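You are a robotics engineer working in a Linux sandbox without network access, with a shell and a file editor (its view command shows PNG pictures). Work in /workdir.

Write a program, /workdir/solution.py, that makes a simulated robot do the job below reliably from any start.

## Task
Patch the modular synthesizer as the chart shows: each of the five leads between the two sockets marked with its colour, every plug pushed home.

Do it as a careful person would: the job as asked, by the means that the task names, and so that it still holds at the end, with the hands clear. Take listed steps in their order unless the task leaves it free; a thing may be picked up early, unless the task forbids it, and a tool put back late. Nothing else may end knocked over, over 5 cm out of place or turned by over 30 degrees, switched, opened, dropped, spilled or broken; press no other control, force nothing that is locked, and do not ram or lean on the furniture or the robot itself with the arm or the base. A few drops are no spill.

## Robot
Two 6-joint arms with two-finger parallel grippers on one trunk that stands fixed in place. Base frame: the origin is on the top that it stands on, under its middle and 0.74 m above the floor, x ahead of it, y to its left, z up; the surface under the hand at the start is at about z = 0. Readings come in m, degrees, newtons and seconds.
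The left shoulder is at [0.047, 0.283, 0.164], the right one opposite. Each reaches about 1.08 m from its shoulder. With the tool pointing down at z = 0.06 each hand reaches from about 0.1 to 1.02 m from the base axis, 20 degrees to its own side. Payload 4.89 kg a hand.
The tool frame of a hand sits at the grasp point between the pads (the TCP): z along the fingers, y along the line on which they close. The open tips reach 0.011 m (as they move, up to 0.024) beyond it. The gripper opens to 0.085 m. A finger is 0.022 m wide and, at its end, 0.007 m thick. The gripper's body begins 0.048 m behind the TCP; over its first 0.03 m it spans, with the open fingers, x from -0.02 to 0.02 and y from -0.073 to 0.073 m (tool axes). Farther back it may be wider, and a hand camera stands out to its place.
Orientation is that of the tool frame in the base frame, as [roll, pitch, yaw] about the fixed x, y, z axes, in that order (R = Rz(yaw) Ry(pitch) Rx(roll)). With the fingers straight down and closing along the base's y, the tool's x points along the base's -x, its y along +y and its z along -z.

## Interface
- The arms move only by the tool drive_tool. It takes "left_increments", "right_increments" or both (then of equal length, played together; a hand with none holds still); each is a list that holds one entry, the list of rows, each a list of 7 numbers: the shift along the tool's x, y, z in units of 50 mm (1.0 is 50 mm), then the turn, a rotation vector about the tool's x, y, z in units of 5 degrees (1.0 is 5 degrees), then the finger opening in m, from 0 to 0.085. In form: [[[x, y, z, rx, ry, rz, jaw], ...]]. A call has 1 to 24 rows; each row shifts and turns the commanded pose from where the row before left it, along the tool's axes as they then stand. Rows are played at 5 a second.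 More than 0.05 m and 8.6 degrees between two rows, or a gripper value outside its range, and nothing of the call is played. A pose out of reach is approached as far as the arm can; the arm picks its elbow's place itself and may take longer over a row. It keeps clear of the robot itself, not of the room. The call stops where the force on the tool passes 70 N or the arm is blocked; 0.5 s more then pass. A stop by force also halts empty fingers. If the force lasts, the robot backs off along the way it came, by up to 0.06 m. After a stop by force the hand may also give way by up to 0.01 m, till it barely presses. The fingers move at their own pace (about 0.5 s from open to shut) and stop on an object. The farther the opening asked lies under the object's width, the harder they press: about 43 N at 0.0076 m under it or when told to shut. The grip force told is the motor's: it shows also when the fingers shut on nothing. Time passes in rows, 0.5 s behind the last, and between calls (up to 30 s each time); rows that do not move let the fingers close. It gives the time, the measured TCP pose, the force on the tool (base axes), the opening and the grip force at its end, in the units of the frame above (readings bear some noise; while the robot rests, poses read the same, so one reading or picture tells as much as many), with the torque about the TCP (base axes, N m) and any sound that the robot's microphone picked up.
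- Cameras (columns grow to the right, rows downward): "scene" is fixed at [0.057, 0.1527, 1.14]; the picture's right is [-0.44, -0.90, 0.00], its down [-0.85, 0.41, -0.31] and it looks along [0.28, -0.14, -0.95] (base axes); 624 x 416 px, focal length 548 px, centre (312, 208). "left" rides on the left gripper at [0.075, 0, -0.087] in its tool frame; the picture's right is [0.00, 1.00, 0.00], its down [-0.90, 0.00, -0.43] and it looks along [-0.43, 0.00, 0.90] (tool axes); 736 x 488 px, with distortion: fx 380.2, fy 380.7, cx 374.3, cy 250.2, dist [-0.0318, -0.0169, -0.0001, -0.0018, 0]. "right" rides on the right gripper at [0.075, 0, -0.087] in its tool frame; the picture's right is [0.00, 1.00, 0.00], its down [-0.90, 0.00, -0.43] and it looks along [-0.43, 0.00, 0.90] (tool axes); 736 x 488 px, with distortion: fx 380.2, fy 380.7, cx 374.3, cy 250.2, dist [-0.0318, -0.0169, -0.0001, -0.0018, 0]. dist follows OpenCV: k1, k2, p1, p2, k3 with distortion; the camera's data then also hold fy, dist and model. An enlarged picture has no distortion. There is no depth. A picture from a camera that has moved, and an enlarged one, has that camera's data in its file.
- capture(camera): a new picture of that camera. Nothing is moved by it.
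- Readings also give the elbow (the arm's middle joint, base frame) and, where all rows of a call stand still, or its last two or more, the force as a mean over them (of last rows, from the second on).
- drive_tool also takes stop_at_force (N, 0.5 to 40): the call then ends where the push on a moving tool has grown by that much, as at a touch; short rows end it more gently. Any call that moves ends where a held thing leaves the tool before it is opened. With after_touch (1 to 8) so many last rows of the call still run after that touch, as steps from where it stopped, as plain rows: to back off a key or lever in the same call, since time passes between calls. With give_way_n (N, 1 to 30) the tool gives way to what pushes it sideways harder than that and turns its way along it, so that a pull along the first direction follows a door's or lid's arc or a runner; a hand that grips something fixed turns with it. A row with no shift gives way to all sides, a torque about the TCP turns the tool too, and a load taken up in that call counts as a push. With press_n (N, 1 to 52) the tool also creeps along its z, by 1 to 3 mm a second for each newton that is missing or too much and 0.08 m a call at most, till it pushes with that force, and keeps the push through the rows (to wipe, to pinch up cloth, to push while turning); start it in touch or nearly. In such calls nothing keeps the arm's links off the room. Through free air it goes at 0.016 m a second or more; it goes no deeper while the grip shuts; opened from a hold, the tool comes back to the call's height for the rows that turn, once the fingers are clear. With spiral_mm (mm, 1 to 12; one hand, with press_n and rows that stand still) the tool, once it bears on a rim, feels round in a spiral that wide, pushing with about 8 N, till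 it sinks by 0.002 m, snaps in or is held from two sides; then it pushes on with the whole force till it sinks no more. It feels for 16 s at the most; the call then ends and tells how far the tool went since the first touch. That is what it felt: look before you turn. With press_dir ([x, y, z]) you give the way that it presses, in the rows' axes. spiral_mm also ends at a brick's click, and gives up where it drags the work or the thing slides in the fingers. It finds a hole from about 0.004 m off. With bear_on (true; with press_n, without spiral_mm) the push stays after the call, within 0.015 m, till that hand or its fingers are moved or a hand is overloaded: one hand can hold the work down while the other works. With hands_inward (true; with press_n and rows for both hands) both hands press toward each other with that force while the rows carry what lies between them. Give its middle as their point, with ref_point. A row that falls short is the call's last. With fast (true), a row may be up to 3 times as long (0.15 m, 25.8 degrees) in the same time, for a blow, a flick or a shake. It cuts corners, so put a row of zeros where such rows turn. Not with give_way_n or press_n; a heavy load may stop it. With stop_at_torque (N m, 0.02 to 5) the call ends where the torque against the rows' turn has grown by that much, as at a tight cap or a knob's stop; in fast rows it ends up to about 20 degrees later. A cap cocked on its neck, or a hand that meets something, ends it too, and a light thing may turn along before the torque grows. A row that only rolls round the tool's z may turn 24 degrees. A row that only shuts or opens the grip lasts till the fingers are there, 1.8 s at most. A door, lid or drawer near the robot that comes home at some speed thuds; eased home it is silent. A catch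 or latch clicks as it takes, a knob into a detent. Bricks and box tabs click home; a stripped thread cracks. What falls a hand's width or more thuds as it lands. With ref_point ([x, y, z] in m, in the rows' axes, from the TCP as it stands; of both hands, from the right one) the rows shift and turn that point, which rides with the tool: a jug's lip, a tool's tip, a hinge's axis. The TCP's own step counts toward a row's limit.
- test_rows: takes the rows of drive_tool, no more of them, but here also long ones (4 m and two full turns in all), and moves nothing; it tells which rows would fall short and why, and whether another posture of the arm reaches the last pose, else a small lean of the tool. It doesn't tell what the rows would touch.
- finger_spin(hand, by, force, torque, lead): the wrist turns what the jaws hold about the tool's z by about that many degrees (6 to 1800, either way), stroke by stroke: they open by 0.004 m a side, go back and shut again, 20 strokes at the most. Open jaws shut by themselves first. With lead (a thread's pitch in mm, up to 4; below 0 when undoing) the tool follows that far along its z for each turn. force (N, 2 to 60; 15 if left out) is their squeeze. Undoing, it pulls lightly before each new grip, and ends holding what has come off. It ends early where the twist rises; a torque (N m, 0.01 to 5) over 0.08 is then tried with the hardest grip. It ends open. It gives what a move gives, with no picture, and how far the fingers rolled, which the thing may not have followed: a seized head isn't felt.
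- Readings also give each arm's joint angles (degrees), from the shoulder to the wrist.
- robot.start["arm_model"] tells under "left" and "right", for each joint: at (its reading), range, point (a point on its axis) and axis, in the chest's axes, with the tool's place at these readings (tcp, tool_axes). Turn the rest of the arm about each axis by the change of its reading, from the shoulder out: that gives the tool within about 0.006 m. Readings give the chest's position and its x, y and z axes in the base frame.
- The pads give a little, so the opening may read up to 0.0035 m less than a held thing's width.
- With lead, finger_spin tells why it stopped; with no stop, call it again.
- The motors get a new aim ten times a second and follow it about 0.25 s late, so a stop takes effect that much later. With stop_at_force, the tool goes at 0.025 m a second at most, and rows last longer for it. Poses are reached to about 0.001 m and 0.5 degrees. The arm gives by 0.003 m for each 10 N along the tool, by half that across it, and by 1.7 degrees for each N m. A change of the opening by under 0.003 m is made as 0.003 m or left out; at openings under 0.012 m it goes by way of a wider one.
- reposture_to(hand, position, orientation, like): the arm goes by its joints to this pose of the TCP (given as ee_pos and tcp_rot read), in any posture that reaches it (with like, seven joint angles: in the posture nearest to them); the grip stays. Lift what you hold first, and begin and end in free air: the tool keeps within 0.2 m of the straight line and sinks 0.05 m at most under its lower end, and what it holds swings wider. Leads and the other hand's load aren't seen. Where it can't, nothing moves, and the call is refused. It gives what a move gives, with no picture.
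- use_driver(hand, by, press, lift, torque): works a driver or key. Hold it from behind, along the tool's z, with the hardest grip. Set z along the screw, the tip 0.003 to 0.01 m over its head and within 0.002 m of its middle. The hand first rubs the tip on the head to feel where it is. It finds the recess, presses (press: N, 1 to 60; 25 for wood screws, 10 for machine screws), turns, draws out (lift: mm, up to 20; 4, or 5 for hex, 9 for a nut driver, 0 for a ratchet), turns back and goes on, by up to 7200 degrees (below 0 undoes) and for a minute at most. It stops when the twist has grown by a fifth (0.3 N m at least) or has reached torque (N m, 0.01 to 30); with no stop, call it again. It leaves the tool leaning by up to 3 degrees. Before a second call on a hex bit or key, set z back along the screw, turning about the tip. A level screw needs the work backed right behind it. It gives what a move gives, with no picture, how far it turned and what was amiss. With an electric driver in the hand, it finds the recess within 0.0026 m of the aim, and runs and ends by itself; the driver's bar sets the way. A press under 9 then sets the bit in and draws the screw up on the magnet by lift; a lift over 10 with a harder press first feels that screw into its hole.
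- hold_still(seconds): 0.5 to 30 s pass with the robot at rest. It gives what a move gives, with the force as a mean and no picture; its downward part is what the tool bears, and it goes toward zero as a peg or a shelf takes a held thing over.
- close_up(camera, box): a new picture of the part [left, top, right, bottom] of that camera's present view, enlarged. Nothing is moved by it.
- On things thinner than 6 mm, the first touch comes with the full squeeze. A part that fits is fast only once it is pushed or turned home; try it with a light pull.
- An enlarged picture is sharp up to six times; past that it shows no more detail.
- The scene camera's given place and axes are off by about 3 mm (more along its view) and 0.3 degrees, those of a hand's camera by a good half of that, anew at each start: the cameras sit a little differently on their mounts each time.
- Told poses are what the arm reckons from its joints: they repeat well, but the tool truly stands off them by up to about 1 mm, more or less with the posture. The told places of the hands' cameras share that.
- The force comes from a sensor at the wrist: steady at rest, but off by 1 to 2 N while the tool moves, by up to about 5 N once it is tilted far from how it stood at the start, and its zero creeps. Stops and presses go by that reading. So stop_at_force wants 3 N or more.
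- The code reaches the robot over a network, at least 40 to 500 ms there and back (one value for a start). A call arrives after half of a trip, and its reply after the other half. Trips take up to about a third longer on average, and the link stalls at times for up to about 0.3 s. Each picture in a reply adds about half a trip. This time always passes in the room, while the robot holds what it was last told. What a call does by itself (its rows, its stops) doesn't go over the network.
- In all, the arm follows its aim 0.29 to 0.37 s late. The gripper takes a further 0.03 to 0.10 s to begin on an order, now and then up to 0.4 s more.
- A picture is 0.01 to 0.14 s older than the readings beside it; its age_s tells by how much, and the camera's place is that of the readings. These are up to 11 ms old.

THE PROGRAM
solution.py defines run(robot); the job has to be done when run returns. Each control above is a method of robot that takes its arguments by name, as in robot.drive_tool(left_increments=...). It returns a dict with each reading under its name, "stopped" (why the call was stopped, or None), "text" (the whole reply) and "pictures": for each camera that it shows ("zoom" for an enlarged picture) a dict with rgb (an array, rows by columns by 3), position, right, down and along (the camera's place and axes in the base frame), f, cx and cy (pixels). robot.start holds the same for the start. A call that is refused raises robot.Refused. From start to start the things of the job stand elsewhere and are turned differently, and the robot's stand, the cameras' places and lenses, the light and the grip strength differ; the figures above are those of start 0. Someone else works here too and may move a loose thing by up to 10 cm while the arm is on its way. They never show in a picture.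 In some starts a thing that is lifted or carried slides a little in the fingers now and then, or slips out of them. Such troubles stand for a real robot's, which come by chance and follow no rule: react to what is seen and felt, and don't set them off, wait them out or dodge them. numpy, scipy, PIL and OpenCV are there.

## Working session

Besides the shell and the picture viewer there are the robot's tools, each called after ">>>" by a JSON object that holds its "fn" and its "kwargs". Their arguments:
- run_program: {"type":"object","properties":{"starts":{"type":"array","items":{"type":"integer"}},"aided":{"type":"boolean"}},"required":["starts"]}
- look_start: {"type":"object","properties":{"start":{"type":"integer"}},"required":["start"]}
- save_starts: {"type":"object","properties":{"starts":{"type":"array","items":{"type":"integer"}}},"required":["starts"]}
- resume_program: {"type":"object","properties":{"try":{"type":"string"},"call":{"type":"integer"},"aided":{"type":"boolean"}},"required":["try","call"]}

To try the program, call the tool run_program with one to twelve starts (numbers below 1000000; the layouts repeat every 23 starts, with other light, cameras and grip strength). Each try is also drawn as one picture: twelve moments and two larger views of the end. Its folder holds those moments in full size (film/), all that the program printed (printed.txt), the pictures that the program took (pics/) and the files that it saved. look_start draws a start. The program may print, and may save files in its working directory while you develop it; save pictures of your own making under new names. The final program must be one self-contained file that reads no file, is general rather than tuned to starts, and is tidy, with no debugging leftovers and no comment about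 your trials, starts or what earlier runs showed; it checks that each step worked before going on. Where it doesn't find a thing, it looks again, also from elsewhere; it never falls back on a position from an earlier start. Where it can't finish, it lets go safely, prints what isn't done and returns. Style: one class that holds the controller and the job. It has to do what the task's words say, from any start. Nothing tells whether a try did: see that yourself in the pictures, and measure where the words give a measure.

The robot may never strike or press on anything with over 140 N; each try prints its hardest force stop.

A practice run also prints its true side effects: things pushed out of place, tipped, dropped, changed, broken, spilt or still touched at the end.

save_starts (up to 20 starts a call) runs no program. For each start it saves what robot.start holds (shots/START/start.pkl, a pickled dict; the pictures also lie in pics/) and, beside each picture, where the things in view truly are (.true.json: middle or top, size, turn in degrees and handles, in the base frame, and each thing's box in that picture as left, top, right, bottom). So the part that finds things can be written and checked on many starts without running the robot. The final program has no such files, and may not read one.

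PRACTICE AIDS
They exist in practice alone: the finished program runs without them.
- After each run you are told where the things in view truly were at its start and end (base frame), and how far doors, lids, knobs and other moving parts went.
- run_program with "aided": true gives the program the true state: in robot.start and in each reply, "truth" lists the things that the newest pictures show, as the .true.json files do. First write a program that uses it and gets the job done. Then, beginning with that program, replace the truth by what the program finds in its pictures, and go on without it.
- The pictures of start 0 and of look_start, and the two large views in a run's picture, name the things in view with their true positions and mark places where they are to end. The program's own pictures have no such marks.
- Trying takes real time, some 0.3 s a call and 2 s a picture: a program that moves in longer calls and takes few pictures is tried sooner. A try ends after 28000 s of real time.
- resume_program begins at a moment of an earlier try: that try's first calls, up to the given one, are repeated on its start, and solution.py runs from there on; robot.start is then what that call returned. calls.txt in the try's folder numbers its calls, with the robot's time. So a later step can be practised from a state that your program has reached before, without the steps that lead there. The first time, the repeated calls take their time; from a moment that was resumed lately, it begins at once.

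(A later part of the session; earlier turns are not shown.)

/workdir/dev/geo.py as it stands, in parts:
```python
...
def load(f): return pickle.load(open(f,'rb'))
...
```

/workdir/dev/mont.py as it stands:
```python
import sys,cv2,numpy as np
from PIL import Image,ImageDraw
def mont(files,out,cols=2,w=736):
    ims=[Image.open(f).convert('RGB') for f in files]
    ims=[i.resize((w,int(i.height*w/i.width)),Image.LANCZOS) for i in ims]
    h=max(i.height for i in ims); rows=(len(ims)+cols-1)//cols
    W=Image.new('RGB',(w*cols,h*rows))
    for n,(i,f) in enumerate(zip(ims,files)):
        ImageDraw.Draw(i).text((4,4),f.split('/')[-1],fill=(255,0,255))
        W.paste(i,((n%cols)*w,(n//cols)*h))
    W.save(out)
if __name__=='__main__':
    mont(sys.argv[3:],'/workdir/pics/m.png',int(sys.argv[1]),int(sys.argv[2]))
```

```bash
cd /workdir; cat src/6_hands.py src/7_job.py src/9_run.py
```

```text
    # ------------------------------------------------------------------ picking a plug up

    def pin_grips(self, plug):
        """Ways to pinch a plug's pin from above, as (cost, place, axes)."""
        sideways = unit(cross(plug.axis, UP) + 1e-6 * LEFT)
        grips = []
        for lean, roll, depth in itertools.product(np.radians([0, 12, -12, 24, -24, 36, -36]),
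                                                   np.radians([0, 12, -12, 25, -25]), (0.0053, 0.004, 0.0028)):
            down = spin(plug.axis, roll) @ cross(plug.axis, sideways)
            axes = frame(down * np.cos(lean) - plug.axis * np.sin(lean), plug.axis)
            deep = depth - 0.022 * max(np.sin(lean), 0)
            back = PIN_END - 0.0045 - (deep + BARREL_RADIUS) * max(-np.tan(lean), 0)
            corner = point_on(plug, back) + deep * down
            cost = abs(lean) + 1.5 * abs(roll) + 150 * (0.0053 - depth) + 0.3 * angle_between(axes[:, 2], -UP)
            grips.append((cost, corner + axes @ [0.011, 0, -FINGERTIP], axes))
        return sorted(grips, key=lambda grip: grip[0])

    def grip_options(self, hand, plug, grips, others=None):
        """Those of the grips that this hand can make, each with the state above it from which it goes down."""
        neighbours = [beads(other.tip, point_on(other, PLUG_END), BARREL_RADIUS, 0.008)
                      for plugs in self.loose.values() for other in plugs
                      if norm(other.tip - plug.tip) > 0.005]
        neighbours = np.vstack([np.zeros((0, 4))] + neighbours)
        for cost, place, axes in grips:
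            state = self.posture(hand, place, axes)
            if not state or self.clearance({hand: state}, others, {hand: 0.006}) < 0.0008:
                continue
            for width, approach in itertools.product((0.03, 0.02), (UP, -axes[:, 2])):
                way = [self.shifted(state, rise * approach) for rise in (0, 0.025, 0.05, 0.075, 0.1)]
                if (all(way) and abs(way[-1].joints[5] - state.joints[5]) < 1
                        and self.gap(self.spheres(state, width)[1], neighbours) > 0.002
                        and all(self.clearance({hand: step}, others, {hand: width}) > 0.0008 for step in way)):
                    yield Record(goals={hand: way[-1]}, grip=state, width=width, approach=approach, cost=cost)
                    break

    def rest(self, plug, colour):
        """The measured plug, laid flat on the table or the panel if that is where it lies."""
        middle = point_on(plug, BARREL_MIDDLE)
        on_case = box_distance(self.case, level(middle) + 0.03 * UP) < 0
        height = BARREL_RADIUS + CASE_HEIGHT * on_case
        eye = np.mean([view.eye for view in plug.views], axis=0)
        slack = 0.01 * norm(eye - middle)
        if middle[2] < height + slack and abs(plug.axis[2]) < 80 * slack:
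            axis = unit(level(plug.axis))
            middle = eye + (middle - eye) * (height - eye[2]) / (middle[2] - eye[2])
            flat = self.fit_plug(plug.views, colour, Record(tip=middle + axis * BARREL_MIDDLE, axis=axis),
                                 (0.005, 0.005, 1e-5, 0.3, 1e-3), search=0.002)
            if flat:
                plug.tip, plug.axis = flat.tip, flat.axis
        return plug

    def pick(self, hand, colour, plug):
        """Pinch a plug by its pin and lift it."""
        self.log("PICK", hand, colour, plug.tip * 1000, plug.axis)  #D
        option = self.travel(self.grip_options(hand, plug, self.pin_grips(plug)))
        self.log("grip", option.cost, option.width, option.approach, option.grip.axes[:, 2])  #D
        self.jaw[hand] = option.width
        self.glide(self.shifted(option.grip, 0.05 * option.approach))
        view = self.snap(hand)
        still = self.fit_plug([view], colour, plug, (0.005, 0.005, 0.0005, 0.1, 0.02))
        self.log("still", still and (still.match, still.support, (still.tip - plug.tip) * 1000))  #D
        if not still or still.match < 0.5 or norm(point_on(still, BARREL_MIDDLE) - point_on(plug, BARREL_MIDDLE)) > 0.003:
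            self.glide(option.goals[hand])
            raise RuntimeError(f"the {colour} plug is no longer where it was seen")
        self.glide(self.shifted(option.grip, 0.008 * option.approach))
        touched = self.nudge(hand, option.grip.place - self.state(hand).place, stop_at_force=4)
        if touched:
            self.nudge(hand, 0.001 * option.approach)
        state = self.state(hand)
        self.log("  down", (state.place - option.grip.place) * 1000, touched)  #D
        self.set_jaw(hand, 0.0)
        if not 0.003 < self.width(hand) < 0.0085:
            self.set_jaw(hand, option.width)
            self.glide(option.goals[hand])
            raise RuntimeError(f"the fingers did not close on the {colour} pin")
        flat = np.array([1, 0, 1])
        self.held[hand] = Record(colour=colour, by_pin=True, tip=(plug.tip - state.place) @ state.axes * flat,
                                 axis=unit(plug.axis @ state.axes * flat))
        self.loose[colour] = [other for other in self.loose[colour] if norm(other.tip - plug.tip) > 0.005]
        self.glide(option.goals[hand])

    # ------------------------------------------------------------------ handing it over

    def aim(self, hand, hold, tip, axis, sideways):
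        """The state in which a hand that holds a plug in this way has its tip here, pointing along the axis."""
        axes = frame(axis, sideways) @ frame(hold.axis, LEFT).T
        return self.posture(hand, tip - axes @ hold.tip, axes)

    def taking(self, taker, plug, sideways):
        """The taker's states for a handover: two to look from, one in line with the plug, and the grip."""
        grip = self.aim(taker, BARREL_HOLD, plug.tip, plug.axis, sideways)
        if not grip:
            return None
        shifts = [(0.005, 0.035, -0.09), (0.005, -0.035, -0.09), (0, 0, -0.06)]
        states = [self.shifted(grip, grip.axes @ shift) for shift in shifts] + [grip]
        return states if all(states) and np.ptp([state.joints[5] for state in states]) < 1 else None

    def meetings(self, giver, anchor=None):
        """Options for where to hand the held plug over, the best first; the anchor is where its cable is fast."""
        taker, hold, now = OTHER[giver], self.held[giver], self.state(giver)
        slack = point_on((self.loose[hold.colour] or [self.plug_in(now)])[0], PLUG_END)
        places = []
        for x, y, z, bearing in itertools.product(np.arange(0.2, 0.51, 0.05), np.arange(-0.5, 0.51, 0.05), (0.16, 0.23),
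                                                  np.radians(np.arange(0, 360, 15))):
            tip, outward = np.array([x, y, z]), heading(bearing)
            cost = 0.4 * angle_between(outward, SIDE[giver] * LEFT) + 2 * z
            if anchor is None:
                cost += 4 * norm(level(tip - 0.11 * outward - slack)) - 4 * z
            else:
                span = norm(tip - 0.062 * outward + 0.037 * UP - anchor)
                if span > SPAN - 0.02:
                    continue
                cost += 5 * abs(span - 0.23) + 0.8 * angle_between(outward, unit(level(tip - anchor))) + abs(x - 0.33)
            places.append((cost, tip, outward))
        options = []
        for cost, tip, outward in sorted(places, key=lambda place: place[0])[:1500]:
            for extra, pitch in ((0, 0.55), (0.25, 0.85)):
                axis, sideways = outward * np.cos(pitch) - UP * np.sin(pitch), cross(outward, UP)
                state = self.aim(giver, hold, tip, axis, sideways)
                if state:
                    options.append((cost + extra + 0.25 * abs(state.joints[5] - now.joints[5]), state, sideways))
        for cost, state, sideways in sorted(options, key=lambda option: option[0]):
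            steps = self.taking(taker, self.plug_in(state), sideways)
            away = self.shifted(state, -0.08 * state.axes[:, 2])
            if (steps and away and self.clearance({giver: state}, {taker: steps[0]}, {taker: 0.04}, True) >= MARGIN
                    and self.clearance({giver: away}, {taker: steps[-1]}, {giver: 0.03, taker: 0.04}) >= 0.006
                    and all(self.clearance({taker: step}, {giver: state}, {taker: 0.04}, step is not steps[-1])
                            >= (0.006 if step is steps[-1] else MARGIN) for step in steps[::-1])):
                yield Record(goals={giver: state}, cost=cost)

    def anchor(self, colour):
        fast = [self.sockets[index] + (PLUG_END - PIN_END) * UP for index in self.patch[colour] if index in self.filled]
        return fast[0] if fast else None

    def hand_over(self, giver, in_place):
        """Pass the plug that one hand holds by the pin to the other, which takes it by the barrel."""
        taker, colour = OTHER[giver], self.held[giver].colour
        if not in_place:
            option = self.travel(option for option in self.meetings(giver, self.anchor(colour))
                                 if self.clearance(option.goals, roomy=True) >= MARGIN)
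            self.log("meeting", option.cost)  #D
        state = self.state(giver)
        plug = self.plug_in(state)
        self.log("HANDOVER", giver, plug.tip * 1000, plug.axis)  #D
        steps = self.taking(taker, plug, state.axes[:, 1])
        if not steps:
            raise RuntimeError("the plug is out of the other hand's reach")
        self.travel(iter([Record(goals={taker: steps[0]})]), {taker: 0.04})
        views = [self.snap(taker)]
        self.glide(steps[1])
        views.append(self.snap(taker))
        seen = self.fit_plug(views, colour, plug, (0.005, 0.002, 0.004, 0.03, 0.15), state.axes[:, 1])
        self.log("seen", seen and (seen.match, seen.support, (seen.tip - plug.tip) @ state.axes * 1000, (seen.axis - plug.axis) @ state.axes))  #D
        if not seen or seen.match < 0.5:
            raise RuntimeError(f"the {colour} plug was not seen in the {giver} hand")
        steps = self.taking(taker, seen, state.axes[:, 1])
        if not steps or self.clearance({taker: steps[3]}, None, {taker: 0.04}) < 0.002:
            raise RuntimeError(f"the {colour} plug lies awkwardly in the {giver} hand")
        self.glide(steps[2])
        self.glide(steps[3], step=0.015)
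        if norm(self.state(taker).place - steps[3].place) > 0.001:
            self.glide(steps[3])
        grip = self.state(taker)
        self.set_jaw(taker, 0.0)
        if not 0.0105 < self.width(taker) < 0.0165:
            self.set_jaw(taker, 0.04)
            self.glide(steps[2])
            raise RuntimeError(f"the fingers did not close on the {colour} barrel")
        flat = np.array([1, 0, 1])
        self.set_jaw(giver, 0.03)
        self.held[giver] = None
        self.held[taker] = Record(colour=colour, by_pin=False, tip=(seen.tip - grip.place) @ grip.axes * flat,
                                  axis=unit(seen.axis @ grip.axes * flat))
        self.glide(self.shifted(state, -0.08 * state.axes[:, 2]))
        self.check_hold(taker, self.snap(taker))

    def check_hold(self, hand, view):
        """See where the plug sits in the fingers now."""
        state, hold = self.state(hand), self.held[hand]
        seen = self.fit_plug([view], hold.colour, self.plug_in(state), (0.004, 0.0005, 0.002, 0.02, 0.05), state.axes[:, 1])
        self.log("hold", seen and (seen.match, seen.support, ((seen.tip - state.place) @ state.axes - hold.tip) * 1000, seen.axis @ state.axes - hold.axis))  #D

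    # ------------------------------------------------------------------ plugging it in

    def upright(self, hand, index, height, trail):
        """The state with the held plug's tip this far over a socket and its cable leaving towards the trail."""
        return self.aim(hand, self.held[hand], self.sockets[index] + height * UP, -UP, cross(UP, trail))

    def approaches(self, hand, index):
        """Options for standing over a socket with the held plug, the best first."""
        now, options = self.state(hand), []
        for bearing in np.radians(np.arange(0, 360, 15)):
            trail = heading(bearing)
            states = [self.upright(hand, index, height, trail) for height in (HOVER, 0.03, 0, -PIN_END)]
            if all(states) and np.ptp([state.joints[5] for state in states]) < 1:
                cost = angle_between(trail, AHEAD) + 0.3 * abs(states[0].joints[5] - now.joints[5])
                options.append((cost, trail, states))
        for cost, trail, states in sorted(options, key=lambda option: option[0]):
            yield Record(goals={hand: states[0]}, trail=trail, way=states, cost=cost)

    def insert(self, hand, index):
        other, colour = OTHER[hand], self.held[hand].colour
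        self.log("INSERT", hand, colour, index, self.sockets[index] * 1000)  #D

        def options():
            top = self.sockets[index] + (PLUG_END - PIN_END) * UP
            meetings = list(itertools.islice(self.meetings(other, top), 12)) if self.held[other] else [Record(goals={})]
            for option, meeting in itertools.product(self.approaches(hand, index), meetings):
                if all(self.clearance({hand: state}, meeting.goals, {hand: 0.028}) >= 0.004 for state in option.way):
                    yield Record(goals=option.goals | meeting.goals, trail=option.trail)

        trail = self.travel(options()).trail
        self.log("trail", trail)  #D
        self.glide(self.upright(hand, index, 0.02, trail))
        view = self.snap(hand)
        self.check_hold(hand, view)
        rings = self.on_plane(view, self.find_rings(view, self.sockets[index][2]), self.sockets[index])
        self.log("rings", ((rings - self.sockets[index]) * 1000)[norm(rings - self.sockets[index]) < 0.01])  #D
        self.glide(self.upright(hand, index, 0.003, trail), step=0.01)
        self.push_home(hand, index)
        self.set_jaw(hand, 0.028)
        self.held[hand] = None
        self.filled[index] = colour
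        self.glide(self.shifted(self.state(hand), 0.05 * UP), step=0.015)
        view = self.snap(hand)
        seen = self.fit_plug([view], colour, Record(tip=self.sockets[index] - PIN_END * UP, axis=-UP), (0.005, 0.0007, 0.0007, 0.02, 0.02))
        self.log("standing", seen and (seen.match, seen.support, (seen.tip - self.sockets[index]) * 1000))  #D
        self.glide(self.shifted(self.state(hand), 0.07 * UP))

    def push_home(self, hand, index):
        rest, snapped = self.force(hand), False

        def depth():
            return (self.sockets[index] - self.plug_in(self.state(hand)).tip)[2]

        if self.nudge(hand, -0.009 * UP, stop_at_force=5):
            self.log("rim", depth() * 1000, self.force(hand) - rest)  #D
            raise RuntimeError("the pin met the rim")
        for _ in range(20):
            load = self.force(hand) - rest
            self.log("  depth", depth() * 1000, load, snapped)  #D
            if load[2] > (20 if snapped else 38) or depth() > PIN_END + 0.006:
                break
            ease = level(load) * 0.00015 * (norm(level(load)) > 1.5)
            self.nudge(hand, ease - 0.003 * UP, step=0.002)
            snapped |= "snap" in self.reply["text"]
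        self.nudge(hand, (self.force(hand) - rest) * [0.00015, 0.00015, 0.00028])
        if not snapped:
            raise RuntimeError("the plug did not snap home")

    # ------------------------------------------------------------------ the job

    def choose_pick(self, colour, hands):
        """The best (hand, plug) among the loose plugs of a colour, or None."""
        choices = []
        for hand, plug in itertools.product(hands, self.loose[colour]):
            other = OTHER[hand]
            others = None if self.held[other] else {other: self.parked(other)}
            option = next(self.grip_options(hand, plug, self.pin_grips(plug), others), None)
            if option:
                choices.append((option.cost - 3 * SIDE[hand] * plug.tip[1], hand, plug))
        self.log("choices", [(round(c, 2), h, (p.tip * 1000).round()) for c, h, p in choices])  #D
        return min(choices, key=lambda choice: choice[0])[1:] if choices else None

    def parked(self, hand):
        side = SIDE[hand] * LEFT
        return self.posture(hand, 0.36 * AHEAD + 0.54 * side + 0.36 * UP, frame(-UP, -side))

    def fetch(self, colour, hands):
        hand, plug = self.choose_pick(colour, hands) or (hands[0], self.loose[colour][0])
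        if not self.held[OTHER[hand]]:
            self.park(OTHER[hand])
        views = self.stereo(hand, point_on(plug, BARREL_MIDDLE), plug.axis, 0.19)
        self.note_plugs(views)
        self.loose[colour] = [plug for plug in self.loose[colour] if plug.views is views]
        choice = self.choose_pick(colour, [hand])
        if not choice:
            raise RuntimeError(f"no {colour} plug can be gripped")
        self.pick(hand, colour, choice[1])
        return hand

    def make_room(self, hand, spot):
        """Carry the held plug aside, so that the other hand can reach the lead's other plug at this spot."""
        state = self.state(hand)
        plug, poses = self.plug_in(state), []
        for swing, distance, rise in itertools.product(np.radians([0, 20, -20, 40, -40]), (0.15, 0.11), (0.17, 0.2)):
            tip = level(spot) + spin(UP, swing) @ LEFT * SIDE[hand] * distance + rise * UP
            poses.append((abs(swing) + 10 * abs(distance - 0.15) + 3 * rise, state.place + tip - plug.tip, state.axes))
        self.travel(self.reachable(hand, poses))

    def patch_lead(self, colour):
        giver = self.fetch(colour, HANDS)
        taker = OTHER[giver]
        self.hand_over(giver, False)
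        self.scene()  #D
        self.make_room(taker, point_on(self.loose[colour][0], PLUG_END))
        self.scene()  #D
        self.loose[colour][0].axis = SIDE[giver] * LEFT
        self.fetch(colour, [giver])
        first, second = sorted(self.patch[colour], key=lambda index: SIDE[taker] * self.sockets[index][1])
        self.scene()  #D
        self.insert(taker, first)
        self.scene()  #D
        self.hand_over(giver, True)
        self.park(giver)
        self.insert(taker, second)
        self.scene()  #D

    def run(self):
        self.survey()
        for colour in ("red", "blue", "yellow", "green", "purple"):
            self.patch_lead(colour)
        for hand in HANDS:
            self.park(hand)


def run(robot):
    Patcher(robot).run()
```

```bash
cd /workdir; cat src/4_pictures.py; cat dev/off.py dev/trace.py dev/e6.py dev/build.py dev/lg.sh; ls runs runs/010 runs/010/* | head -60
```

```text
    # ------------------------------------------------------------------ pictures

    def snap(self, hand):
        return self.develop(hand, self.robot.capture(camera=hand)["pictures"][hand])

    def develop(self, hand, picture):
        """Turn a picture into a view: free of distortion and colour cast, with what may hide things in it."""
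        f, cx, cy = picture["f"], picture["cx"], picture["cy"]
        lens = np.array([[f, 0, cx], [0, f, cy], [0, 0, 1]])
        taken = np.array([[f, 0, cx], [0, picture.get("fy", f), cy], [0, 0, 1]])
        distortion = np.array(picture.get("dist", np.zeros(5)), float)
        rgb = cv2.undistort(np.asarray(picture["rgb"], np.float32), taken, distortion, None, lens)
        if hand not in self.white:
            pixels = cv2.blur(rgb, (5, 5))[::4, ::4].reshape(-1, 3)
            value = pixels.max(axis=1)
            grey = pixels[(pixels.min(axis=1) > 0.6 * value) & (value > np.median(value)) & (value < 250)]
            self.white[hand] = np.median(grey / grey.mean(axis=1, keepdims=True), axis=0).astype(np.float32)
        axes = Rotation.from_matrix(np.array([picture[key] for key in ("right", "down", "along")])).as_matrix()
        state = self.state(hand)
        eye = state.place - self.mount[hand][6:] + state.axes @ CAMERA
        view = Record(hand=hand, rgb=cv2.GaussianBlur(rgb / self.white[hand], (0, 0), 0.7), f=f, lens=lens,
                      centre=np.array([cx, cy]), told=(eye, axes),
                      fingers=[box for side in HANDS for box in self.finger_boxes(side)], tints={})
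        self.mount_view(view, self.mount[hand])
        self.dump(view)  #D
        return view

    @staticmethod
    def mount_view(view, mount):
        """Correct a view's pose by its camera's shift and turn on the mount, and by its arm's offset."""
        eye, axes = view.told
        view.eye = eye + mount[:3] @ axes + mount[6:]
        view.axes = Rotation.from_rotvec(mount[3:6]).as_matrix() @ axes

    @staticmethod
    def project(view, points):
        local = (points - view.eye) @ view.axes.T
        return view.centre + view.f * local[..., :2] / np.maximum(local[..., 2:], 1e-3)

    @staticmethod
    def rays(view, pixels):
        return unit((np.asarray(pixels) - view.centre) / view.f @ view.axes[:2] + view.axes[2])

    def on_plane(self, view, pixels, point, normal=UP):
        rays = self.rays(view, pixels)
        return view.eye + rays * ((point - view.eye) @ normal / (rays @ normal))[..., None]

    def triangulate(self, sightings):
        """The point nearest to the rays of (view, pixel) pairs, and how far the worst ray misses it."""
        rays = [(view.eye, self.rays(view, pixel)) for view, pixel in sightings]
        across = [np.eye(3) - np.outer(ray, ray) for _, ray in rays]
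        point = np.linalg.solve(sum(across) + 1e-9 * np.eye(3), sum(m @ eye for m, (eye, _) in zip(across, rays)))
        return point, max(norm(m @ (point - eye)) for m, (eye, _) in zip(across, rays))

    @staticmethod
    def sample(image, pixels):
        return map_coordinates(image, [pixels[..., 1], pixels[..., 0]], order=1, cval=0.0)

    def visible(self, view, points):
        pixels = self.project(view, points)
        seen = np.all((pixels > 3) & (pixels < np.array(view.rgb.shape[1::-1]) - 4), axis=-1)
        for box in view.fingers + ([self.case] if self.case else []):
            seen &= ~box_hides(box, view.eye, points)
        return seen

    @staticmethod
    def tint(view, colour):
        """How strongly each pixel shows the colour, and the mask of the pixels that have it."""
        if colour not in view.tints:
            red, green, blue = cv2.split(view.rgb)
            a, b, hue = red - (green + blue) / 2, (green - blue) * 0.866, np.radians(HUES[colour])
            along, across = a * np.cos(hue) + b * np.sin(hue), b * np.cos(hue) - a * np.sin(hue)
            strength = np.maximum(along - 1.5 * np.abs(across), 0).astype(np.float32)
            mask = strength > 0.3 * np.maximum(np.maximum(red, green), blue) + 4
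            view.tints[colour] = Record(strength=strength, mask=mask.astype(np.float32))
        return view.tints[colour]

    def blobs(self, view, colour, thickness):
        """Patches of a colour that are thicker than so many pixels (a number, or one for each pixel)."""
        mask = cv2.morphologyEx(self.tint(view, colour).mask.astype(np.uint8), cv2.MORPH_CLOSE, np.ones((3, 3)))
        depth = cv2.distanceTransform(mask, cv2.DIST_L2, cv2.DIST_MASK_PRECISE)
        count, labels = cv2.connectedComponents((2 * depth - 1 > thickness).astype(np.uint8))
        found = []
        for label in range(1, count):
            rows, columns = np.nonzero(labels == label)
            radius = depth[rows, columns].max()
            pixels = np.column_stack([columns, rows])
            middle = np.average(pixels, axis=0, weights=depth[rows, columns] ** 2)
            found.append(Record(pixel=middle, radius=radius, reach=norm(pixels - middle).max()))
        return found

    # ------------------------------------------------------------------ finding the synthesizer and the chart

    def find_rings(self, view, height):
        """Pixels of the sockets in a view: bright rings round a dark hole, on a dark panel."""
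        step, corner, size = 0.001, np.array([0.0, -0.5, height]), (750, 1000)
        to_view = view.lens @ view.axes @ np.column_stack([step * AHEAD, step * LEFT, corner - view.eye])
        plan = cv2.warpPerspective(view.rgb.min(axis=2), to_view, size, flags=cv2.INTER_LINEAR | cv2.WARP_INVERSE_MAP,
                                   borderValue=255)

        def around(radius):
            shifts = [np.round(radius / step * heading(angle)[:2]).astype(int) for angle in np.arange(12) * np.pi / 6]
            return np.sort([np.roll(plan, shift, axis=(0, 1)) for shift in shifts], axis=0)

        ring, outside = around(0.0065)[2], around(0.0108)[9]
        score = cv2.blur((ring - np.maximum(outside, cv2.blur(plan, (3, 3)))) / (ring + 20), (3, 3))
        rows, columns = np.nonzero((score == cv2.dilate(score, np.ones((21, 21)))) & (score > 0.15))
        offsets = np.stack(np.meshgrid(*[np.arange(-5, 5.1, 0.25)] * 2), axis=-1).reshape(-1, 2)
        offsets = offsets[norm(offsets) < 4.6]
        holes = []
        for middle in np.column_stack([columns, rows]).astype(float):
            for _ in range(5):
                grey = self.sample(plan, middle + offsets)
                dark = np.clip(np.percentile(grey, 55) - grey, 0, None) + 1e-6
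                middle = middle + dark @ offsets / dark.sum()
            holes.append(corner + step * np.append(middle, 0))
        return self.project(view, np.reshape(holes, (-1, 3)))

    def measure_panel(self, views):
        """Fit the sockets, and the cameras' true places on their mounts, to the rings that the views agree on."""
        tracks = []
        for view in views:
            for pixel in self.find_rings(view, CASE_HEIGHT):
                point = self.on_plane(view, pixel, CASE_HEIGHT * UP)
                near = [track for track in tracks if norm(track.point - point) < 0.015]
                if not near:
                    tracks.append(Record(point=point, sightings=[]))
                (near or tracks[-1:])[0].sightings.append((view, pixel))
        tracks = [track for track in tracks
                  if len(track.sightings) >= max(2, 0.6 * sum(self.visible(view, track.point) for view in views))
                  and self.triangulate(track.sightings)[1] < 0.008]
        tracks = [track for track in tracks if not any(
            norm(track.point - other.point) < 0.035 and len(other.sightings) > len(track.sightings) for other in tracks)]
        if len(tracks) < 2 * len(HUES):
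            return False

        def unpack(values):
            points = np.column_stack([values[19:].reshape(-1, 2), np.full(len(tracks), values[18])])
            return {"left": values[:9], "right": values[9:18]}, points

        def misfit(values):
            mounts, points = unpack(values)
            for view in views:
                self.mount_view(view, mounts[view.hand])
            errors = [(self.project(view, point) - pixel) / 0.5
                      for track, point in zip(tracks, points) for view, pixel in track.sightings]
            return np.concatenate(errors + [values[:18] / np.tile(np.repeat([0.0015, 0.003, 0.0005], 3), 2)])

        first = np.concatenate([np.zeros(18), [CASE_HEIGHT]] + [track.point[:2] for track in tracks])
        fit = least_squares(misfit, first, loss="soft_l1", x_scale=0.001)
        self.log("panel", len(tracks), "rms", np.sqrt(np.mean(misfit(fit.x) ** 2)) * 0.5, fit.x[:19] * 1000)  #D
        self.mount, self.sockets = unpack(fit.x)
        steps = np.array([b - a for a, b in itertools.combinations(self.sockets, 2)])
        angles = np.arctan2(steps[:, 1], steps[:, 0])
        trial = np.radians(np.arange(-30, 30, 0.1))
        yaw = trial[np.argmax(np.exp(20 * (np.cos(4 * (angles - trial[:, None])) - 1)) @ norm(steps))]
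        axes = spin(UP, yaw)
        local = self.sockets @ axes
        low = local.min(axis=0) * [1, 1, 0] - [CASE_FRONT, CASE_SIDE, 0]
        high = local.max(axis=0) * [1, 1, 0] + [CASE_BACK, CASE_SIDE, CASE_HEIGHT]
        self.case = Record(middle=axes @ (low + high) / 2, axes=axes, half=(high - low) / 2)
        last_row = self.sockets[local[:, 0] > local[:, 0].max() - 0.01]
        knobs = last_row + axes[:, 0] * KNOB_BEHIND + 0.004 * UP
        brackets = [level(self.case.middle) + sign * axes[:, 1] * (self.case.half[1] + 0.007) - 0.006 * UP
                    for sign in (1, -1)]
        self.bumps = np.array([[*point, 0.015] for point in (*knobs, *brackets)])
        return True

    def read_chart(self, views):
        """Find the chart's coloured dots in two views and lay their pattern over the sockets."""
        dots = []
        for colour in HUES:
            rounds = [[blob for blob in self.blobs(view, colour, 7) if blob.reach < blob.radius - 2] for view in views]
            for a, b in itertools.product(*rounds):
                point, miss = self.triangulate([(views[0], a.pixel), (views[1], b.pixel)])
                if miss < 0.002 and 0.03 < point[2] < CHART_HEIGHT and point[0] > self.case.middle[0]:
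                    dots.append((colour, point))
        points = np.reshape([point for _, point in dots], (-1, 3))
        self.log("dots", len(dots))  #D
        if len(dots) < 2 * len(HUES):
            return False
        planes = [(a, unit(cross(b - a, c - a))) for a, b, c in itertools.combinations(points, 3)
                  if norm(cross(b - a, c - a)) > 0.002]
        planes = [(a, normal) for a, normal in planes if abs(normal[1]) < 0.6]
        if not planes:
            return False
        on_sheet = max((np.abs((points - a) @ normal) < 0.004 for a, normal in planes), key=np.sum)
        colours, points = [colour for (colour, _), keep in zip(dots, on_sheet) if keep], points[on_sheet]
        if any(colours.count(colour) != 2 for colour in HUES):
            return False
        origin = points.mean(axis=0)
        normal = np.linalg.svd(points - origin)[2][2]
        sheet = frame(normal * -np.sign(normal[0]), UP)
        drawn = (points - origin) @ sheet[:, :2]
        real = ((self.sockets - self.case.middle) @ self.case.axes)[:, :2]

        best = None
        for scale in itertools.product(np.arange(0.5, 1.6, 0.05), repeat=2):
            for anchor in real:
                nearest = norm(((drawn - drawn[0]) / scale + anchor)[:, None] - real).argmin(axis=1)
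                if len(set(nearest)) < len(drawn) or (best and np.array_equal(nearest, best.nearest)):
                    continue
                plane = np.column_stack([real, np.ones(len(real))])
                mapping = np.linalg.lstsq(plane[nearest], drawn, rcond=None)[0]
                if norm(plane[nearest] @ mapping - drawn).max() > 0.005 or np.abs(mapping[[0, 1], [1, 0]]).max() > 0.1:
                    continue
                spare = origin + np.delete(plane, nearest, axis=0) @ mapping @ sheet[:, :2].T
                grey = views[0].rgb.mean(axis=2)
                hole, paper = (self.sample(grey, self.project(views[0], spare + shift * sheet[:, 1]))
                               for shift in (0, 0.012))
                marked = np.sum(hole < 0.75 * paper)
                if not best or marked > best.marked:
                    best = Record(nearest=nearest, marked=marked, middle=origin + sheet[:, 1] * mapping[2, 1])
        if not best:
            return False
        self.patch = {colour: [int(i) for i, name in zip(best.nearest, colours) if name == colour] for colour in HUES}
        foot = best.middle - sheet[:, 0] * best.middle[2] / sheet[2, 0]
        half = np.array([CHART_HEIGHT / sheet[2, 0] / 2, CHART_WIDTH / 2, 0.1])
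        self.chart = Record(middle=foot + sheet @ (half * [1, 0, -1]), axes=sheet, half=half)
        self.wall = (foot + sheet[:, 0] * 2 * half[0])[0] + 0.02
        return True

    # ------------------------------------------------------------------ finding plugs

    def outline(self, view, plug):
        """Points on the edge of a plug's barrel and tail as the view sees it, and directions out of that edge."""
        towards = view.eye - point_on(plug, BARREL_MIDDLE)
        near = unit(towards - plug.axis * (towards @ plug.axis))
        across = cross(plug.axis, near)
        points, outward = [], []
        stations = [(s, BARREL_RADIUS) for s in np.linspace(PIN_END + 0.003, BARREL_END - 0.003, 6)]
        if abs(unit(towards) @ plug.axis) < 0.75:
            stations += [(BARREL_END + 0.006, 0.0039), (BARREL_END + 0.009, 0.0035)]
        for side in (across, -across):
            for station, radius in stations:
                points.append(point_on(plug, station) + radius * side)
                outward.append(side)
            for station, sign in ((PIN_END, 1), (BARREL_END, -1)):
                rim = point_on(plug, station)
                facing = unit(view.eye - rim) @ plug.axis * sign
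                bulge = -near if facing > 0 else near
                angles = (52, 62) if sign < 0 else (35, 45, 55) if facing > 0 else (8, 24, 40)
                for angle in np.radians(angles):
                    radial = np.cos(angle) * bulge + np.sin(angle) * side
                    tangent = cross(plug.axis, radial)
                    normal = unit(cross(tangent, view.eye - rim))
                    points.append(rim + BARREL_RADIUS * radial)
                    outward.append(normal * np.sign(normal @ (radial + sign * plug.axis)))
        return np.array(points), np.array(outward)

    def edges(self, view, colour, plug, search):
        """Where the colour really ends near a plug's outline: (points, pixel normals, pixels), and the share found."""
        points, outward = self.outline(view, plug)
        seen = self.visible(view, points) & self.visible(view, points + 0.001 * outward)
        points, outward = points[seen], outward[seen]
        pixels = self.project(view, points)
        normals = unit(self.project(view, points + 0.0005 * outward) - pixels)
        reach = max(search * view.f / norm(view.eye - plug.tip), 2.0) + 1
        offsets = np.arange(-reach, reach + 0.01, 0.25)
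        probes = pixels[:, None] + offsets[:, None] * normals[:, None]
        tint = self.tint(view, colour)
        strength = self.sample(tint.strength, probes)
        fall = -gaussian_filter1d(strength, 2, axis=1, order=1, mode="nearest") * 4
        fall *= self.sample(tint.mask, probes - 2 * normals[:, None]) > 0.5
        peak, each = np.argmax(fall, axis=1), np.arange(len(points))
        good = fall[each, peak] > 0.1 * strength.max(axis=1) + 1.5
        good &= (peak > 1) & (peak < len(offsets) - 2)
        good &= self.sample(tint.mask, probes[each, peak] + 3 * normals) < 0.5
        return points[good], normals[good], probes[each, peak][good], len(points)

    def fit_plug(self, views, colour, guess, spread=(0.01, 0.01, 0.01, 0.5, 0.5), sideways=None, search=0.005):
        """Move a guessed plug till its outline lies on the edges in the views; None if there are hardly any.

        The spread tells how far off the guess may be: shifted lengthwise, sideways and across; turned sideways
        and across. Sideways is level unless given.
        """
        pivot = point_on(guess, BARREL_MIDDLE)
        sideways = cross(guess.axis, UP) + 1e-6 * LEFT if sideways is None else sideways
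        axes = frame(guess.axis, sideways)[:, [2, 0, 1]]
        prior = np.array([*spread, 0.5])

        def placed(values):
            axis = unit(guess.axis + axes[:, 1:] @ values[3:5])
            return Record(tip=pivot + axes @ values[:3] + axis * BARREL_MIDDLE, axis=axis)

        values = np.zeros(6)
        for reach in (search, search, search / 2, 0.0015, 0.001):
            plug = placed(values)
            found = [self.edges(view, colour, plug, reach) for view in views]
            if sum(len(edge[0]) for edge in found) < 6:
                return None
            body = frame(plug.axis, sideways)

            def errors(trial):
                moved = placed(trial)
                turn = body @ frame(moved.axis, sideways).T
                return trial[5] - EDGE_INSET + np.concatenate([
                    np.sum((self.project(view, (points - plug.tip) @ turn + moved.tip) - pixels) * normals, axis=1)
                    for view, (points, normals, pixels, _) in zip(views, found)])

            for _ in range(4):
                error = errors(values)
                slope = np.column_stack([(errors(values + step) - error) / 1e-5 for step in 1e-5 * np.eye(6)])
                weight = 2 / (1 + (error / (reach * 800)) ** 2)
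                values = values - np.linalg.solve(slope.T * weight @ slope + np.diag(prior ** -2.0),
                                                  slope.T @ (weight * error) + values / prior ** 2)
        plug = placed(values)
        close = np.split(np.abs(errors(values)) < 1.5, np.cumsum([len(edge[0]) for edge in found])[:-1])
        plug.support = [int(part.sum()) for part in close]
        plug.match = min((part.sum() + 1) / (edge[3] + 1) for part, edge in zip(close, found))
        plug.inset = values[5]  #D
        return plug

    def likeness(self, views, colour, middle, axes):
        """For each axis, how much the views look like a plug with this barrel middle that points that way."""
        score = np.zeros(len(axes))
        for view in views:
            mask = self.tint(view, colour).mask
            across = unit(np.cross(axes, view.eye - middle))
            for stations, sideways, weight in (((0.031, 0.037, 0.051, 0.057), (-0.0045, 0, 0.0045), 1.0),
                                               ((0.032, 0.044, 0.056), (-0.010, 0.010), -0.5),
                                               ((0.065, 0.070, 0.076), (0,), 0.4),
                                               ((0.068,), (-0.007, 0.007), -0.2),
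                                               ((0.008, 0.014, 0.020), (0,), -0.4)):
                points = np.array([middle + (BARREL_MIDDLE - station) * axes + offset * across
                                   for station in stations for offset in sideways])
                shown = np.where(self.visible(view, points), self.sample(mask, self.project(view, points)), 0.5)
                score += weight * shown.mean(axis=0)
        return score / len(views)

    def find_plugs(self, views, colour):
        """The plugs of a colour that two views both show, the most certain first."""
        patches = []
        for view in views:
            rows, columns = np.indices(view.rgb.shape[:2])
            sink = ((columns - view.centre[0]) * view.axes[0, 2] + (rows - view.centre[1]) * view.axes[1, 2]
                    + view.f * view.axes[2, 2])
            per_metre = np.maximum(-sink, 0.3 * view.f) / max(view.eye[2] - 0.02, 0.05)
            patches.append(self.blobs(view, colour, 0.008 * per_metre))
        index = np.arange(600) + 0.5
        rise = 1 - index / 300
        directions = np.column_stack([np.sqrt(1 - rise ** 2) * wave(2.39996 * index) for wave in (np.cos, np.sin)]
                                     + [rise])
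        plugs = []
        for a, b in itertools.product(*patches):
            middle, miss = self.triangulate([(views[0], a.pixel), (views[1], b.pixel)])
            sizes = [blob.radius * ((middle - view.eye) @ view.axes[2]) / view.f for blob, view in zip((a, b), views)]
            if miss > 0.006 or not -0.03 < middle[2] < 0.4 or min(sizes) < 0.004 or max(sizes) > 0.012:
                continue
            if self.chart and box_distance(self.chart, middle) < 0.003:
                continue
            score = self.likeness(views, colour, middle, directions) - 0.05 * np.abs(rise)
            axis = directions[np.argmax(score)]
            plug = self.fit_plug(views, colour, Record(tip=middle + axis * BARREL_MIDDLE, axis=axis))
            if not plug:
                continue
            middle = point_on(plug, BARREL_MIDDLE)
            plug.score, reverse = self.likeness(views, colour, middle, np.array([plug.axis, -plug.axis]))
            self.log("  cand", colour, middle * 1000, plug.axis, plug.score, reverse, plug.match, plug.support)  #D
            if plug.match > 0.4 and plug.score > max(0.9, reverse + 0.15) and middle[2] > 0 and min(plug.support) > 5:
                plugs.append(plug)
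        distinct = []
        for plug in sorted(plugs, key=lambda plug: -plug.score - plug.match):
            middle = point_on(plug, BARREL_MIDDLE)
            if all(norm(self.project(view, middle) - self.project(view, point_on(other, BARREL_MIDDLE))) > 6
                   for other in distinct for view in views):
                distinct.append(plug)
        return distinct

import pickle,json,numpy as np,cv2,time
from types import SimpleNamespace as R
import sol
from sol import *
sol.Patcher.log=lambda self,*a: print(' '.join('%.3f' % v if isinstance(v, (float, np.floating)) else str(v) for v in a))
def mk(s): return Patcher(R(start=pickle.load(open(f'/workdir/shots/{s}/start.pkl','rb'))))
def vw(P,hand,f):
    p=pickle.load(open(f,'rb')); P.reply=p['state']; return P.develop(hand,p)
def truth(s): return json.load(open(f'/workdir/shots/{s}/pics/000_scene.true.json'))['things']
import glob,re
def ld(run,n,P=None):
    f=glob.glob(f'/workdir/runs/{run}/v{n:03d}_*.pkl')[0]
    v,keep=pickle.load(open(f,'rb')); v.rgb=cv2.imread(f[:-4]+'.jpg')[...,::-1].astype(np.float32); v.tints={}
    if P is None:
        s=int(re.search(r'start(\d+)',run).group(1)); P=mk(s%23 if s%23<12 else 0); P.offline=True
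    vars(P).update(keep)
    return P,v
def draw(P,v,colour,plug,search=.002,z=4,half=70):
    c=P.project(v,point_on(plug,.04)); o=np.round(c-half)
    M=np.array([[z,0,-o[0]*z+(z-1)/2],[0,z,-o[1]*z+(z-1)/2]],float)
    im=cv2.warpAffine(np.clip(v.rgb[...,::-1],0,255).astype(np.uint8),M,(2*half*z,2*half*z),flags=cv2.INTER_CUBIC)
    T=lambda p:tuple(int(round(x)) for x in M@[*p,1])
    pts,out=P.outline(v,plug); seen=P.visible(v,pts)&P.visible(v,pts+.001*out)
    for p,s in zip(P.project(v,pts),seen): cv2.circle(im,T(p),2,(255,255,255) if s else (255,0,0),-1)
    for p in P.edges(v,colour,plug,search)[2]: cv2.circle(im,T(p),4,(0,255,0),1)
    cv2.drawMarker(im,T(P.project(v,plug.tip)),(255,255,0),cv2.MARKER_CROSS,10)
    return im
def show(ims,cols=4):
    ims=list(ims)+[np.zeros_like(ims[0])]*(-len(ims)%cols)
    cv2.imwrite('/workdir/pics/a.png',np.vstack([np.hstack(ims[i:i+cols]) for i in range(0,len(ims),cols)]))


# ---- development only
import pickle as _pickle, time as _time
np.set_printoptions(precision=2, suppress=True, linewidth=200)
_LOG = None
def _log(self, *a):
    global _LOG
    if _LOG is None: _LOG = open('log.txt', 'w')
    _LOG.write('%6.1f ' % self.reply['time_s'] + ' '.join('%.3f' % v if isinstance(v, (float, np.floating)) else str(v) for v in a) + '\n'); _LOG.flush()
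Patcher.log = _log
Patcher.dump = lambda self, view: None
_N = [0]
def _dump(self, view):
    if getattr(self, 'offline', False) or not hasattr(self.robot, 'capture'): return
    _N[0] += 1
    name = 'v%03d_%s' % (_N[0], view.hand[0])
    img = np.clip(view.rgb, 0, 255).astype(np.uint8)
    cv2.imwrite(name + '.jpg', img[..., ::-1], [cv2.IMWRITE_JPEG_QUALITY, 95, cv2.IMWRITE_JPEG_SAMPLING_FACTOR, cv2.IMWRITE_JPEG_SAMPLING_FACTOR_444])
    keep = {k: v for k, v in vars(self).items() if k not in ('robot', 'shapes', 'loose', 'reply', 'arms', 'random')}
    keep['reply'] = {k: v for k, v in self.reply.items() if k not in ('pictures', 'arm_model')}
    keep['loose'] = {c: [Record(tip=p.tip, axis=p.axis) for p in ps] for c, ps in self.loose.items()}
    _pickle.dump((Record(**{k: v for k, v in vars(view).items() if k not in ('rgb', 'tints')}), keep), open(name + '.pkl', 'wb'))
    view.name = name
    self.log('snap', name)
Patcher.dump = _dump
def _scene(self):
    if not SCENES: return
    p = self.robot.close_up(camera='scene', box=[130, 60, 490, 400])['pictures']['zoom']
    cv2.imwrite('s%04d.jpg' % self.reply['time_s'], p['rgb'][..., ::-1])
Patcher.scene = _scene
SCENES = True
def run(robot):
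    import traceback
    p=Patcher(robot); t=_time.time()
    try: p.run()
    except Exception as e: print(repr(e)[:200]); p.log(traceback.format_exc())
    print(p.filled, round(_time.time()-t))
"""build.py [final] [extra.py]: join src/*.py into solution.py; lines ending in #D are dropped for the final."""
import sys,glob,re,os
os.chdir('/workdir')
final='final' in sys.argv
text=''.join(open(f).read() for f in sorted(glob.glob('src/*.py')))
if final: text=''.join(l for l in text.splitlines(True) if not l.rstrip().endswith('#D'))
else:
    text+=open('dev/trace.py').read()
    for f in sys.argv[1:]:
        if f.endswith('.py'): text+=open(f).read()
open('solution.py' if 'off' not in sys.argv else 'dev/sol.py','w').write(text)
compile(text,'s','exec')
#!/bin/bash
# lg.sh RUN FROM_T TO_T : compact log
awk -v a=${2:-0} -v b=${3:-99999} '($1+0>=a && $1+0<=b) || $1+0==0' /workdir/runs/$1/log.txt | grep -v -E "${4:-^$}" | sed -E 's/ +/ /g; s/array//g; s/\[ /[/g; s/ \]/]/g' | cut -c1-${5:-200}
runs:
002_start1
003_start0
004_start0
005_start0
006_start0
007_start1
007_start11
007_start3
007_start5
007_start8
007_start9
008_start1
008_start11
008_start5
009_start0
009_start11
010_start0
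010_start11
010_start8ls: cannot access 'runs/010': No such file or directory
ls: cannot access 'runs/010/*': No such file or directory
```

```bash
cd /workdir; ls runs/010_start0 runs/010_start0/film runs/006_start0 | head -100; ls shots; ls dev pics | head -80
```

```text
runs/006_start0:
calls.txt
end.pkl
end.png
end2.pkl
end2.png
film
film.png
held0.pkl
held0.png
ho_done0.pkl
ho_done0.png
ho_far0.pkl
ho_far0.png
ho_near0.pkl
ho_near0.png
ho_scene0.pkl
ho_scene0.png
hover0.pkl
hover0.png
hoverz0.pkl
hoverz0.png
in0.pkl
in0.png
inz0.pkl
inz0.png
lift.pkl
lift.png
out0.pkl
out0.png
outz0.pkl
outz0.png
pics
pre0.pkl
pre0.png
printed.txt
solution.py

runs/010_start0:
calls.txt
film
film.png
log.txt
pics
printed.txt
s0115.jpg
s0117.jpg
solution.py
v001_l.jpg
v001_l.pkl
v002_l.jpg
v002_l.pkl
v003_l.jpg
v003_l.pkl
v004_l.jpg
v004_l.pkl
v005_l.jpg
v005_l.pkl
v006_r.jpg
v006_r.pkl
v007_r.jpg
v007_r.pkl
v008_r.jpg
v008_r.pkl
v009_r.jpg
v009_r.pkl
v010_r.jpg
v010_r.pkl
v011_r.jpg
v011_r.pkl
v012_r.jpg
v012_r.pkl
v013_l.jpg
v013_l.pkl
v014_l.jpg
v014_l.pkl
v015_l.jpg
v015_l.pkl
v016_l.jpg
v016_l.pkl
v017_l.jpg
v017_l.pkl
v018_r.jpg
v018_r.pkl
v019_r.jpg
v019_r.pkl
v020_r.jpg
v020_r.pkl
v021_l.jpg
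v021_l.pkl
v022_l.jpg
v022_l.pkl

runs/010_start0/film:
00_0s.png
01_15s.png
02_23s.png
03_39s.png
04_48s.png
05_62s.png
0
1
10
11
2
3
4
5
6
7
8
9
dev:
base.py
build.py
cal1.pkl
cal11.pkl
cal3.pkl
cal5.pkl
cal8.pkl
cal9.pkl
col.py
e1.py
e2.py
e3.py
e4.py
e5.py
e6.py
ed.py
geo.py
kin.py
lg.sh
lib.py
mont.py
off.py
sol.py
t1.py
t2.py
t3.py
trace.py
x2.py

pics:
a.png
hands.png
m.png
scenes.png
```

View /workdir/start0/pics/000_scene.png

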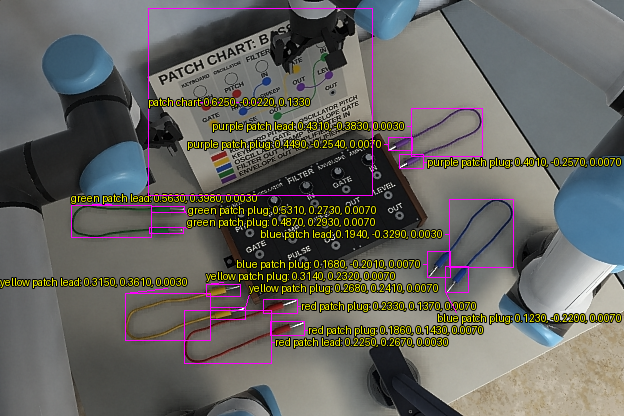

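```bash
cd /workdir; python3 - <<'E'
import json,numpy as np
np.set_printoptions(precision=0,suppress=True,linewidth=200)
for s in range(12):
    T=json.load(open(f'shots/{s}/pics/000_scene.true.json'))['things']
    if s==0: print(T[1]); print(T[2])
    out=[]
    for t in T:
        n=t['name'] if 'name' in t else t.get('what')
        if 'plug' in n:
            c=t.get('middle') or t.get('centre') or t.get('center')
            out.append('%s(%d,%d|%s)'%(n[0],c[0]*1000,c[1]*1000,t.get('turn',t.get('yaw'))))
    print(s,' '.join(out))
E
```

```text
{'name': 'red patch plug', 'centre': [0.186, 0.143, 0.007], 'size': [0.014, 0.014, 0.072], 'yaw': 26.0, 'tilt': 90, 'foot_top_z': [0.0, 0.014], 'box': [270, 321, 304, 335]}
{'name': 'red patch plug', 'centre': [0.233, 0.137, 0.007], 'size': [0.014, 0.014, 0.072], 'yaw': 161.0, 'tilt': 90, 'foot_top_z': [0.0, 0.014], 'box': [263, 299, 297, 313]}
0 r(186,143|26.0) r(233,137|161.0) y(268,241|8.0) y(314,232|162.0) b(123,-220|12.0) b(168,-201|-140.0) g(487,293|104.0) g(531,273|121.0) p(401,-257|-20.0) p(449,-254|-14.0)
1 y(364,302|-25.0) y(403,274|-46.0) b(187,-232|4.0) b(233,-220|-148.0) g(512,267|-157.0) g(563,292|-152.0) p(359,-350|11.0) p(399,-324|16.0)
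2 y(371,294|15.0) y(419,290|168.0) b(211,-287|-141.0) g(526,255|127.0) g(574,254|145.0) p(432,-352|11.0) p(472,-325|16.0)
3 y(355,274|14.0) y(403,270|168.0) b(248,-295|-32.0) b(292,-313|175.0) g(453,229|125.0) g(500,226|142.0) p(409,-279|-5.0) p(455,-265|0.0)
4 r(192,194|23.0) r(239,186|158.0) y(352,269|33.0) y(398,280|-174.0) b(328,-333|-166.0) g(522,280|108.0) g(567,263|126.0) p(382,-331|-3.0) p(427,-315|2.0)
5 r(133,260|-1.0) r(173,234|134.0) y(306,281|-14.0) y(348,257|136.0) b(117,-207|25.0) b(157,-180|-127.0) g(450,264|39.0) g(497,255|141.0) p(336,-309|-6.0) p(382,-295|0.0)
6 r(150,179|16.0) r(195,165|151.0) y(339,273|100.0) y(382,284|-88.0) b(168,-202|20.0) b(210,-178|-132.0) g(425,244|-177.0) g(473,235|7.0) p(323,-306|-27.0) p(371,-307|-20.0)
7 r(154,147|28.0) r(202,142|163.0) b(132,-291|24.0) b(172,-264|-128.0) g(456,237|110.0) g(501,222|128.0) p(519,-256|-51.0) p(561,-279|-46.0)
8 r(233,219|43.0) r(281,227|178.0) y(333,286|26.0) y(381,292|-180.0) b(272,-341|-176.0) b(332,-335|-180.0) g(486,272|105.0) g(530,253|122.0) p(393,-286|157.0) p(444,-299|-54.0)
9 r(245,304|150.0) r(287,279|148.0) y(352,281|-90.0) y(401,291|35.0) b(163,-236|-3.0) b(210,-231|-156.0) g(482,262|124.0) g(530,258|141.0) p(329,-310|-44.0) p(374,-327|-39.0)
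10 y(269,304|-7.0) y(312,284|147.0) b(230,-327|-23.0) b(277,-338|-176.0) g(503,228|117.0) g(550,219|135.0) p(340,-327|15.0) p(379,-298|20.0)
11 r(246,288|36.0) y(332,349|26.0) y(379,354|179.0) b(270,-263|-26.0) b(316,-276|-178.0) g(447,371|97.0) g(488,346|115.0) p(395,-252|-51.0) p(438,-273|-44.0)
```

```bash
cd /workdir; python3 dev/mont.py 3 520 runs/006_start0/lift.png runs/006_start0/ho_scene0.png runs/006_start0/in0.png runs/006_start0/out0.png runs/006_start0/end.png runs/006_start0/end2.png
```

```text
(no output)
```

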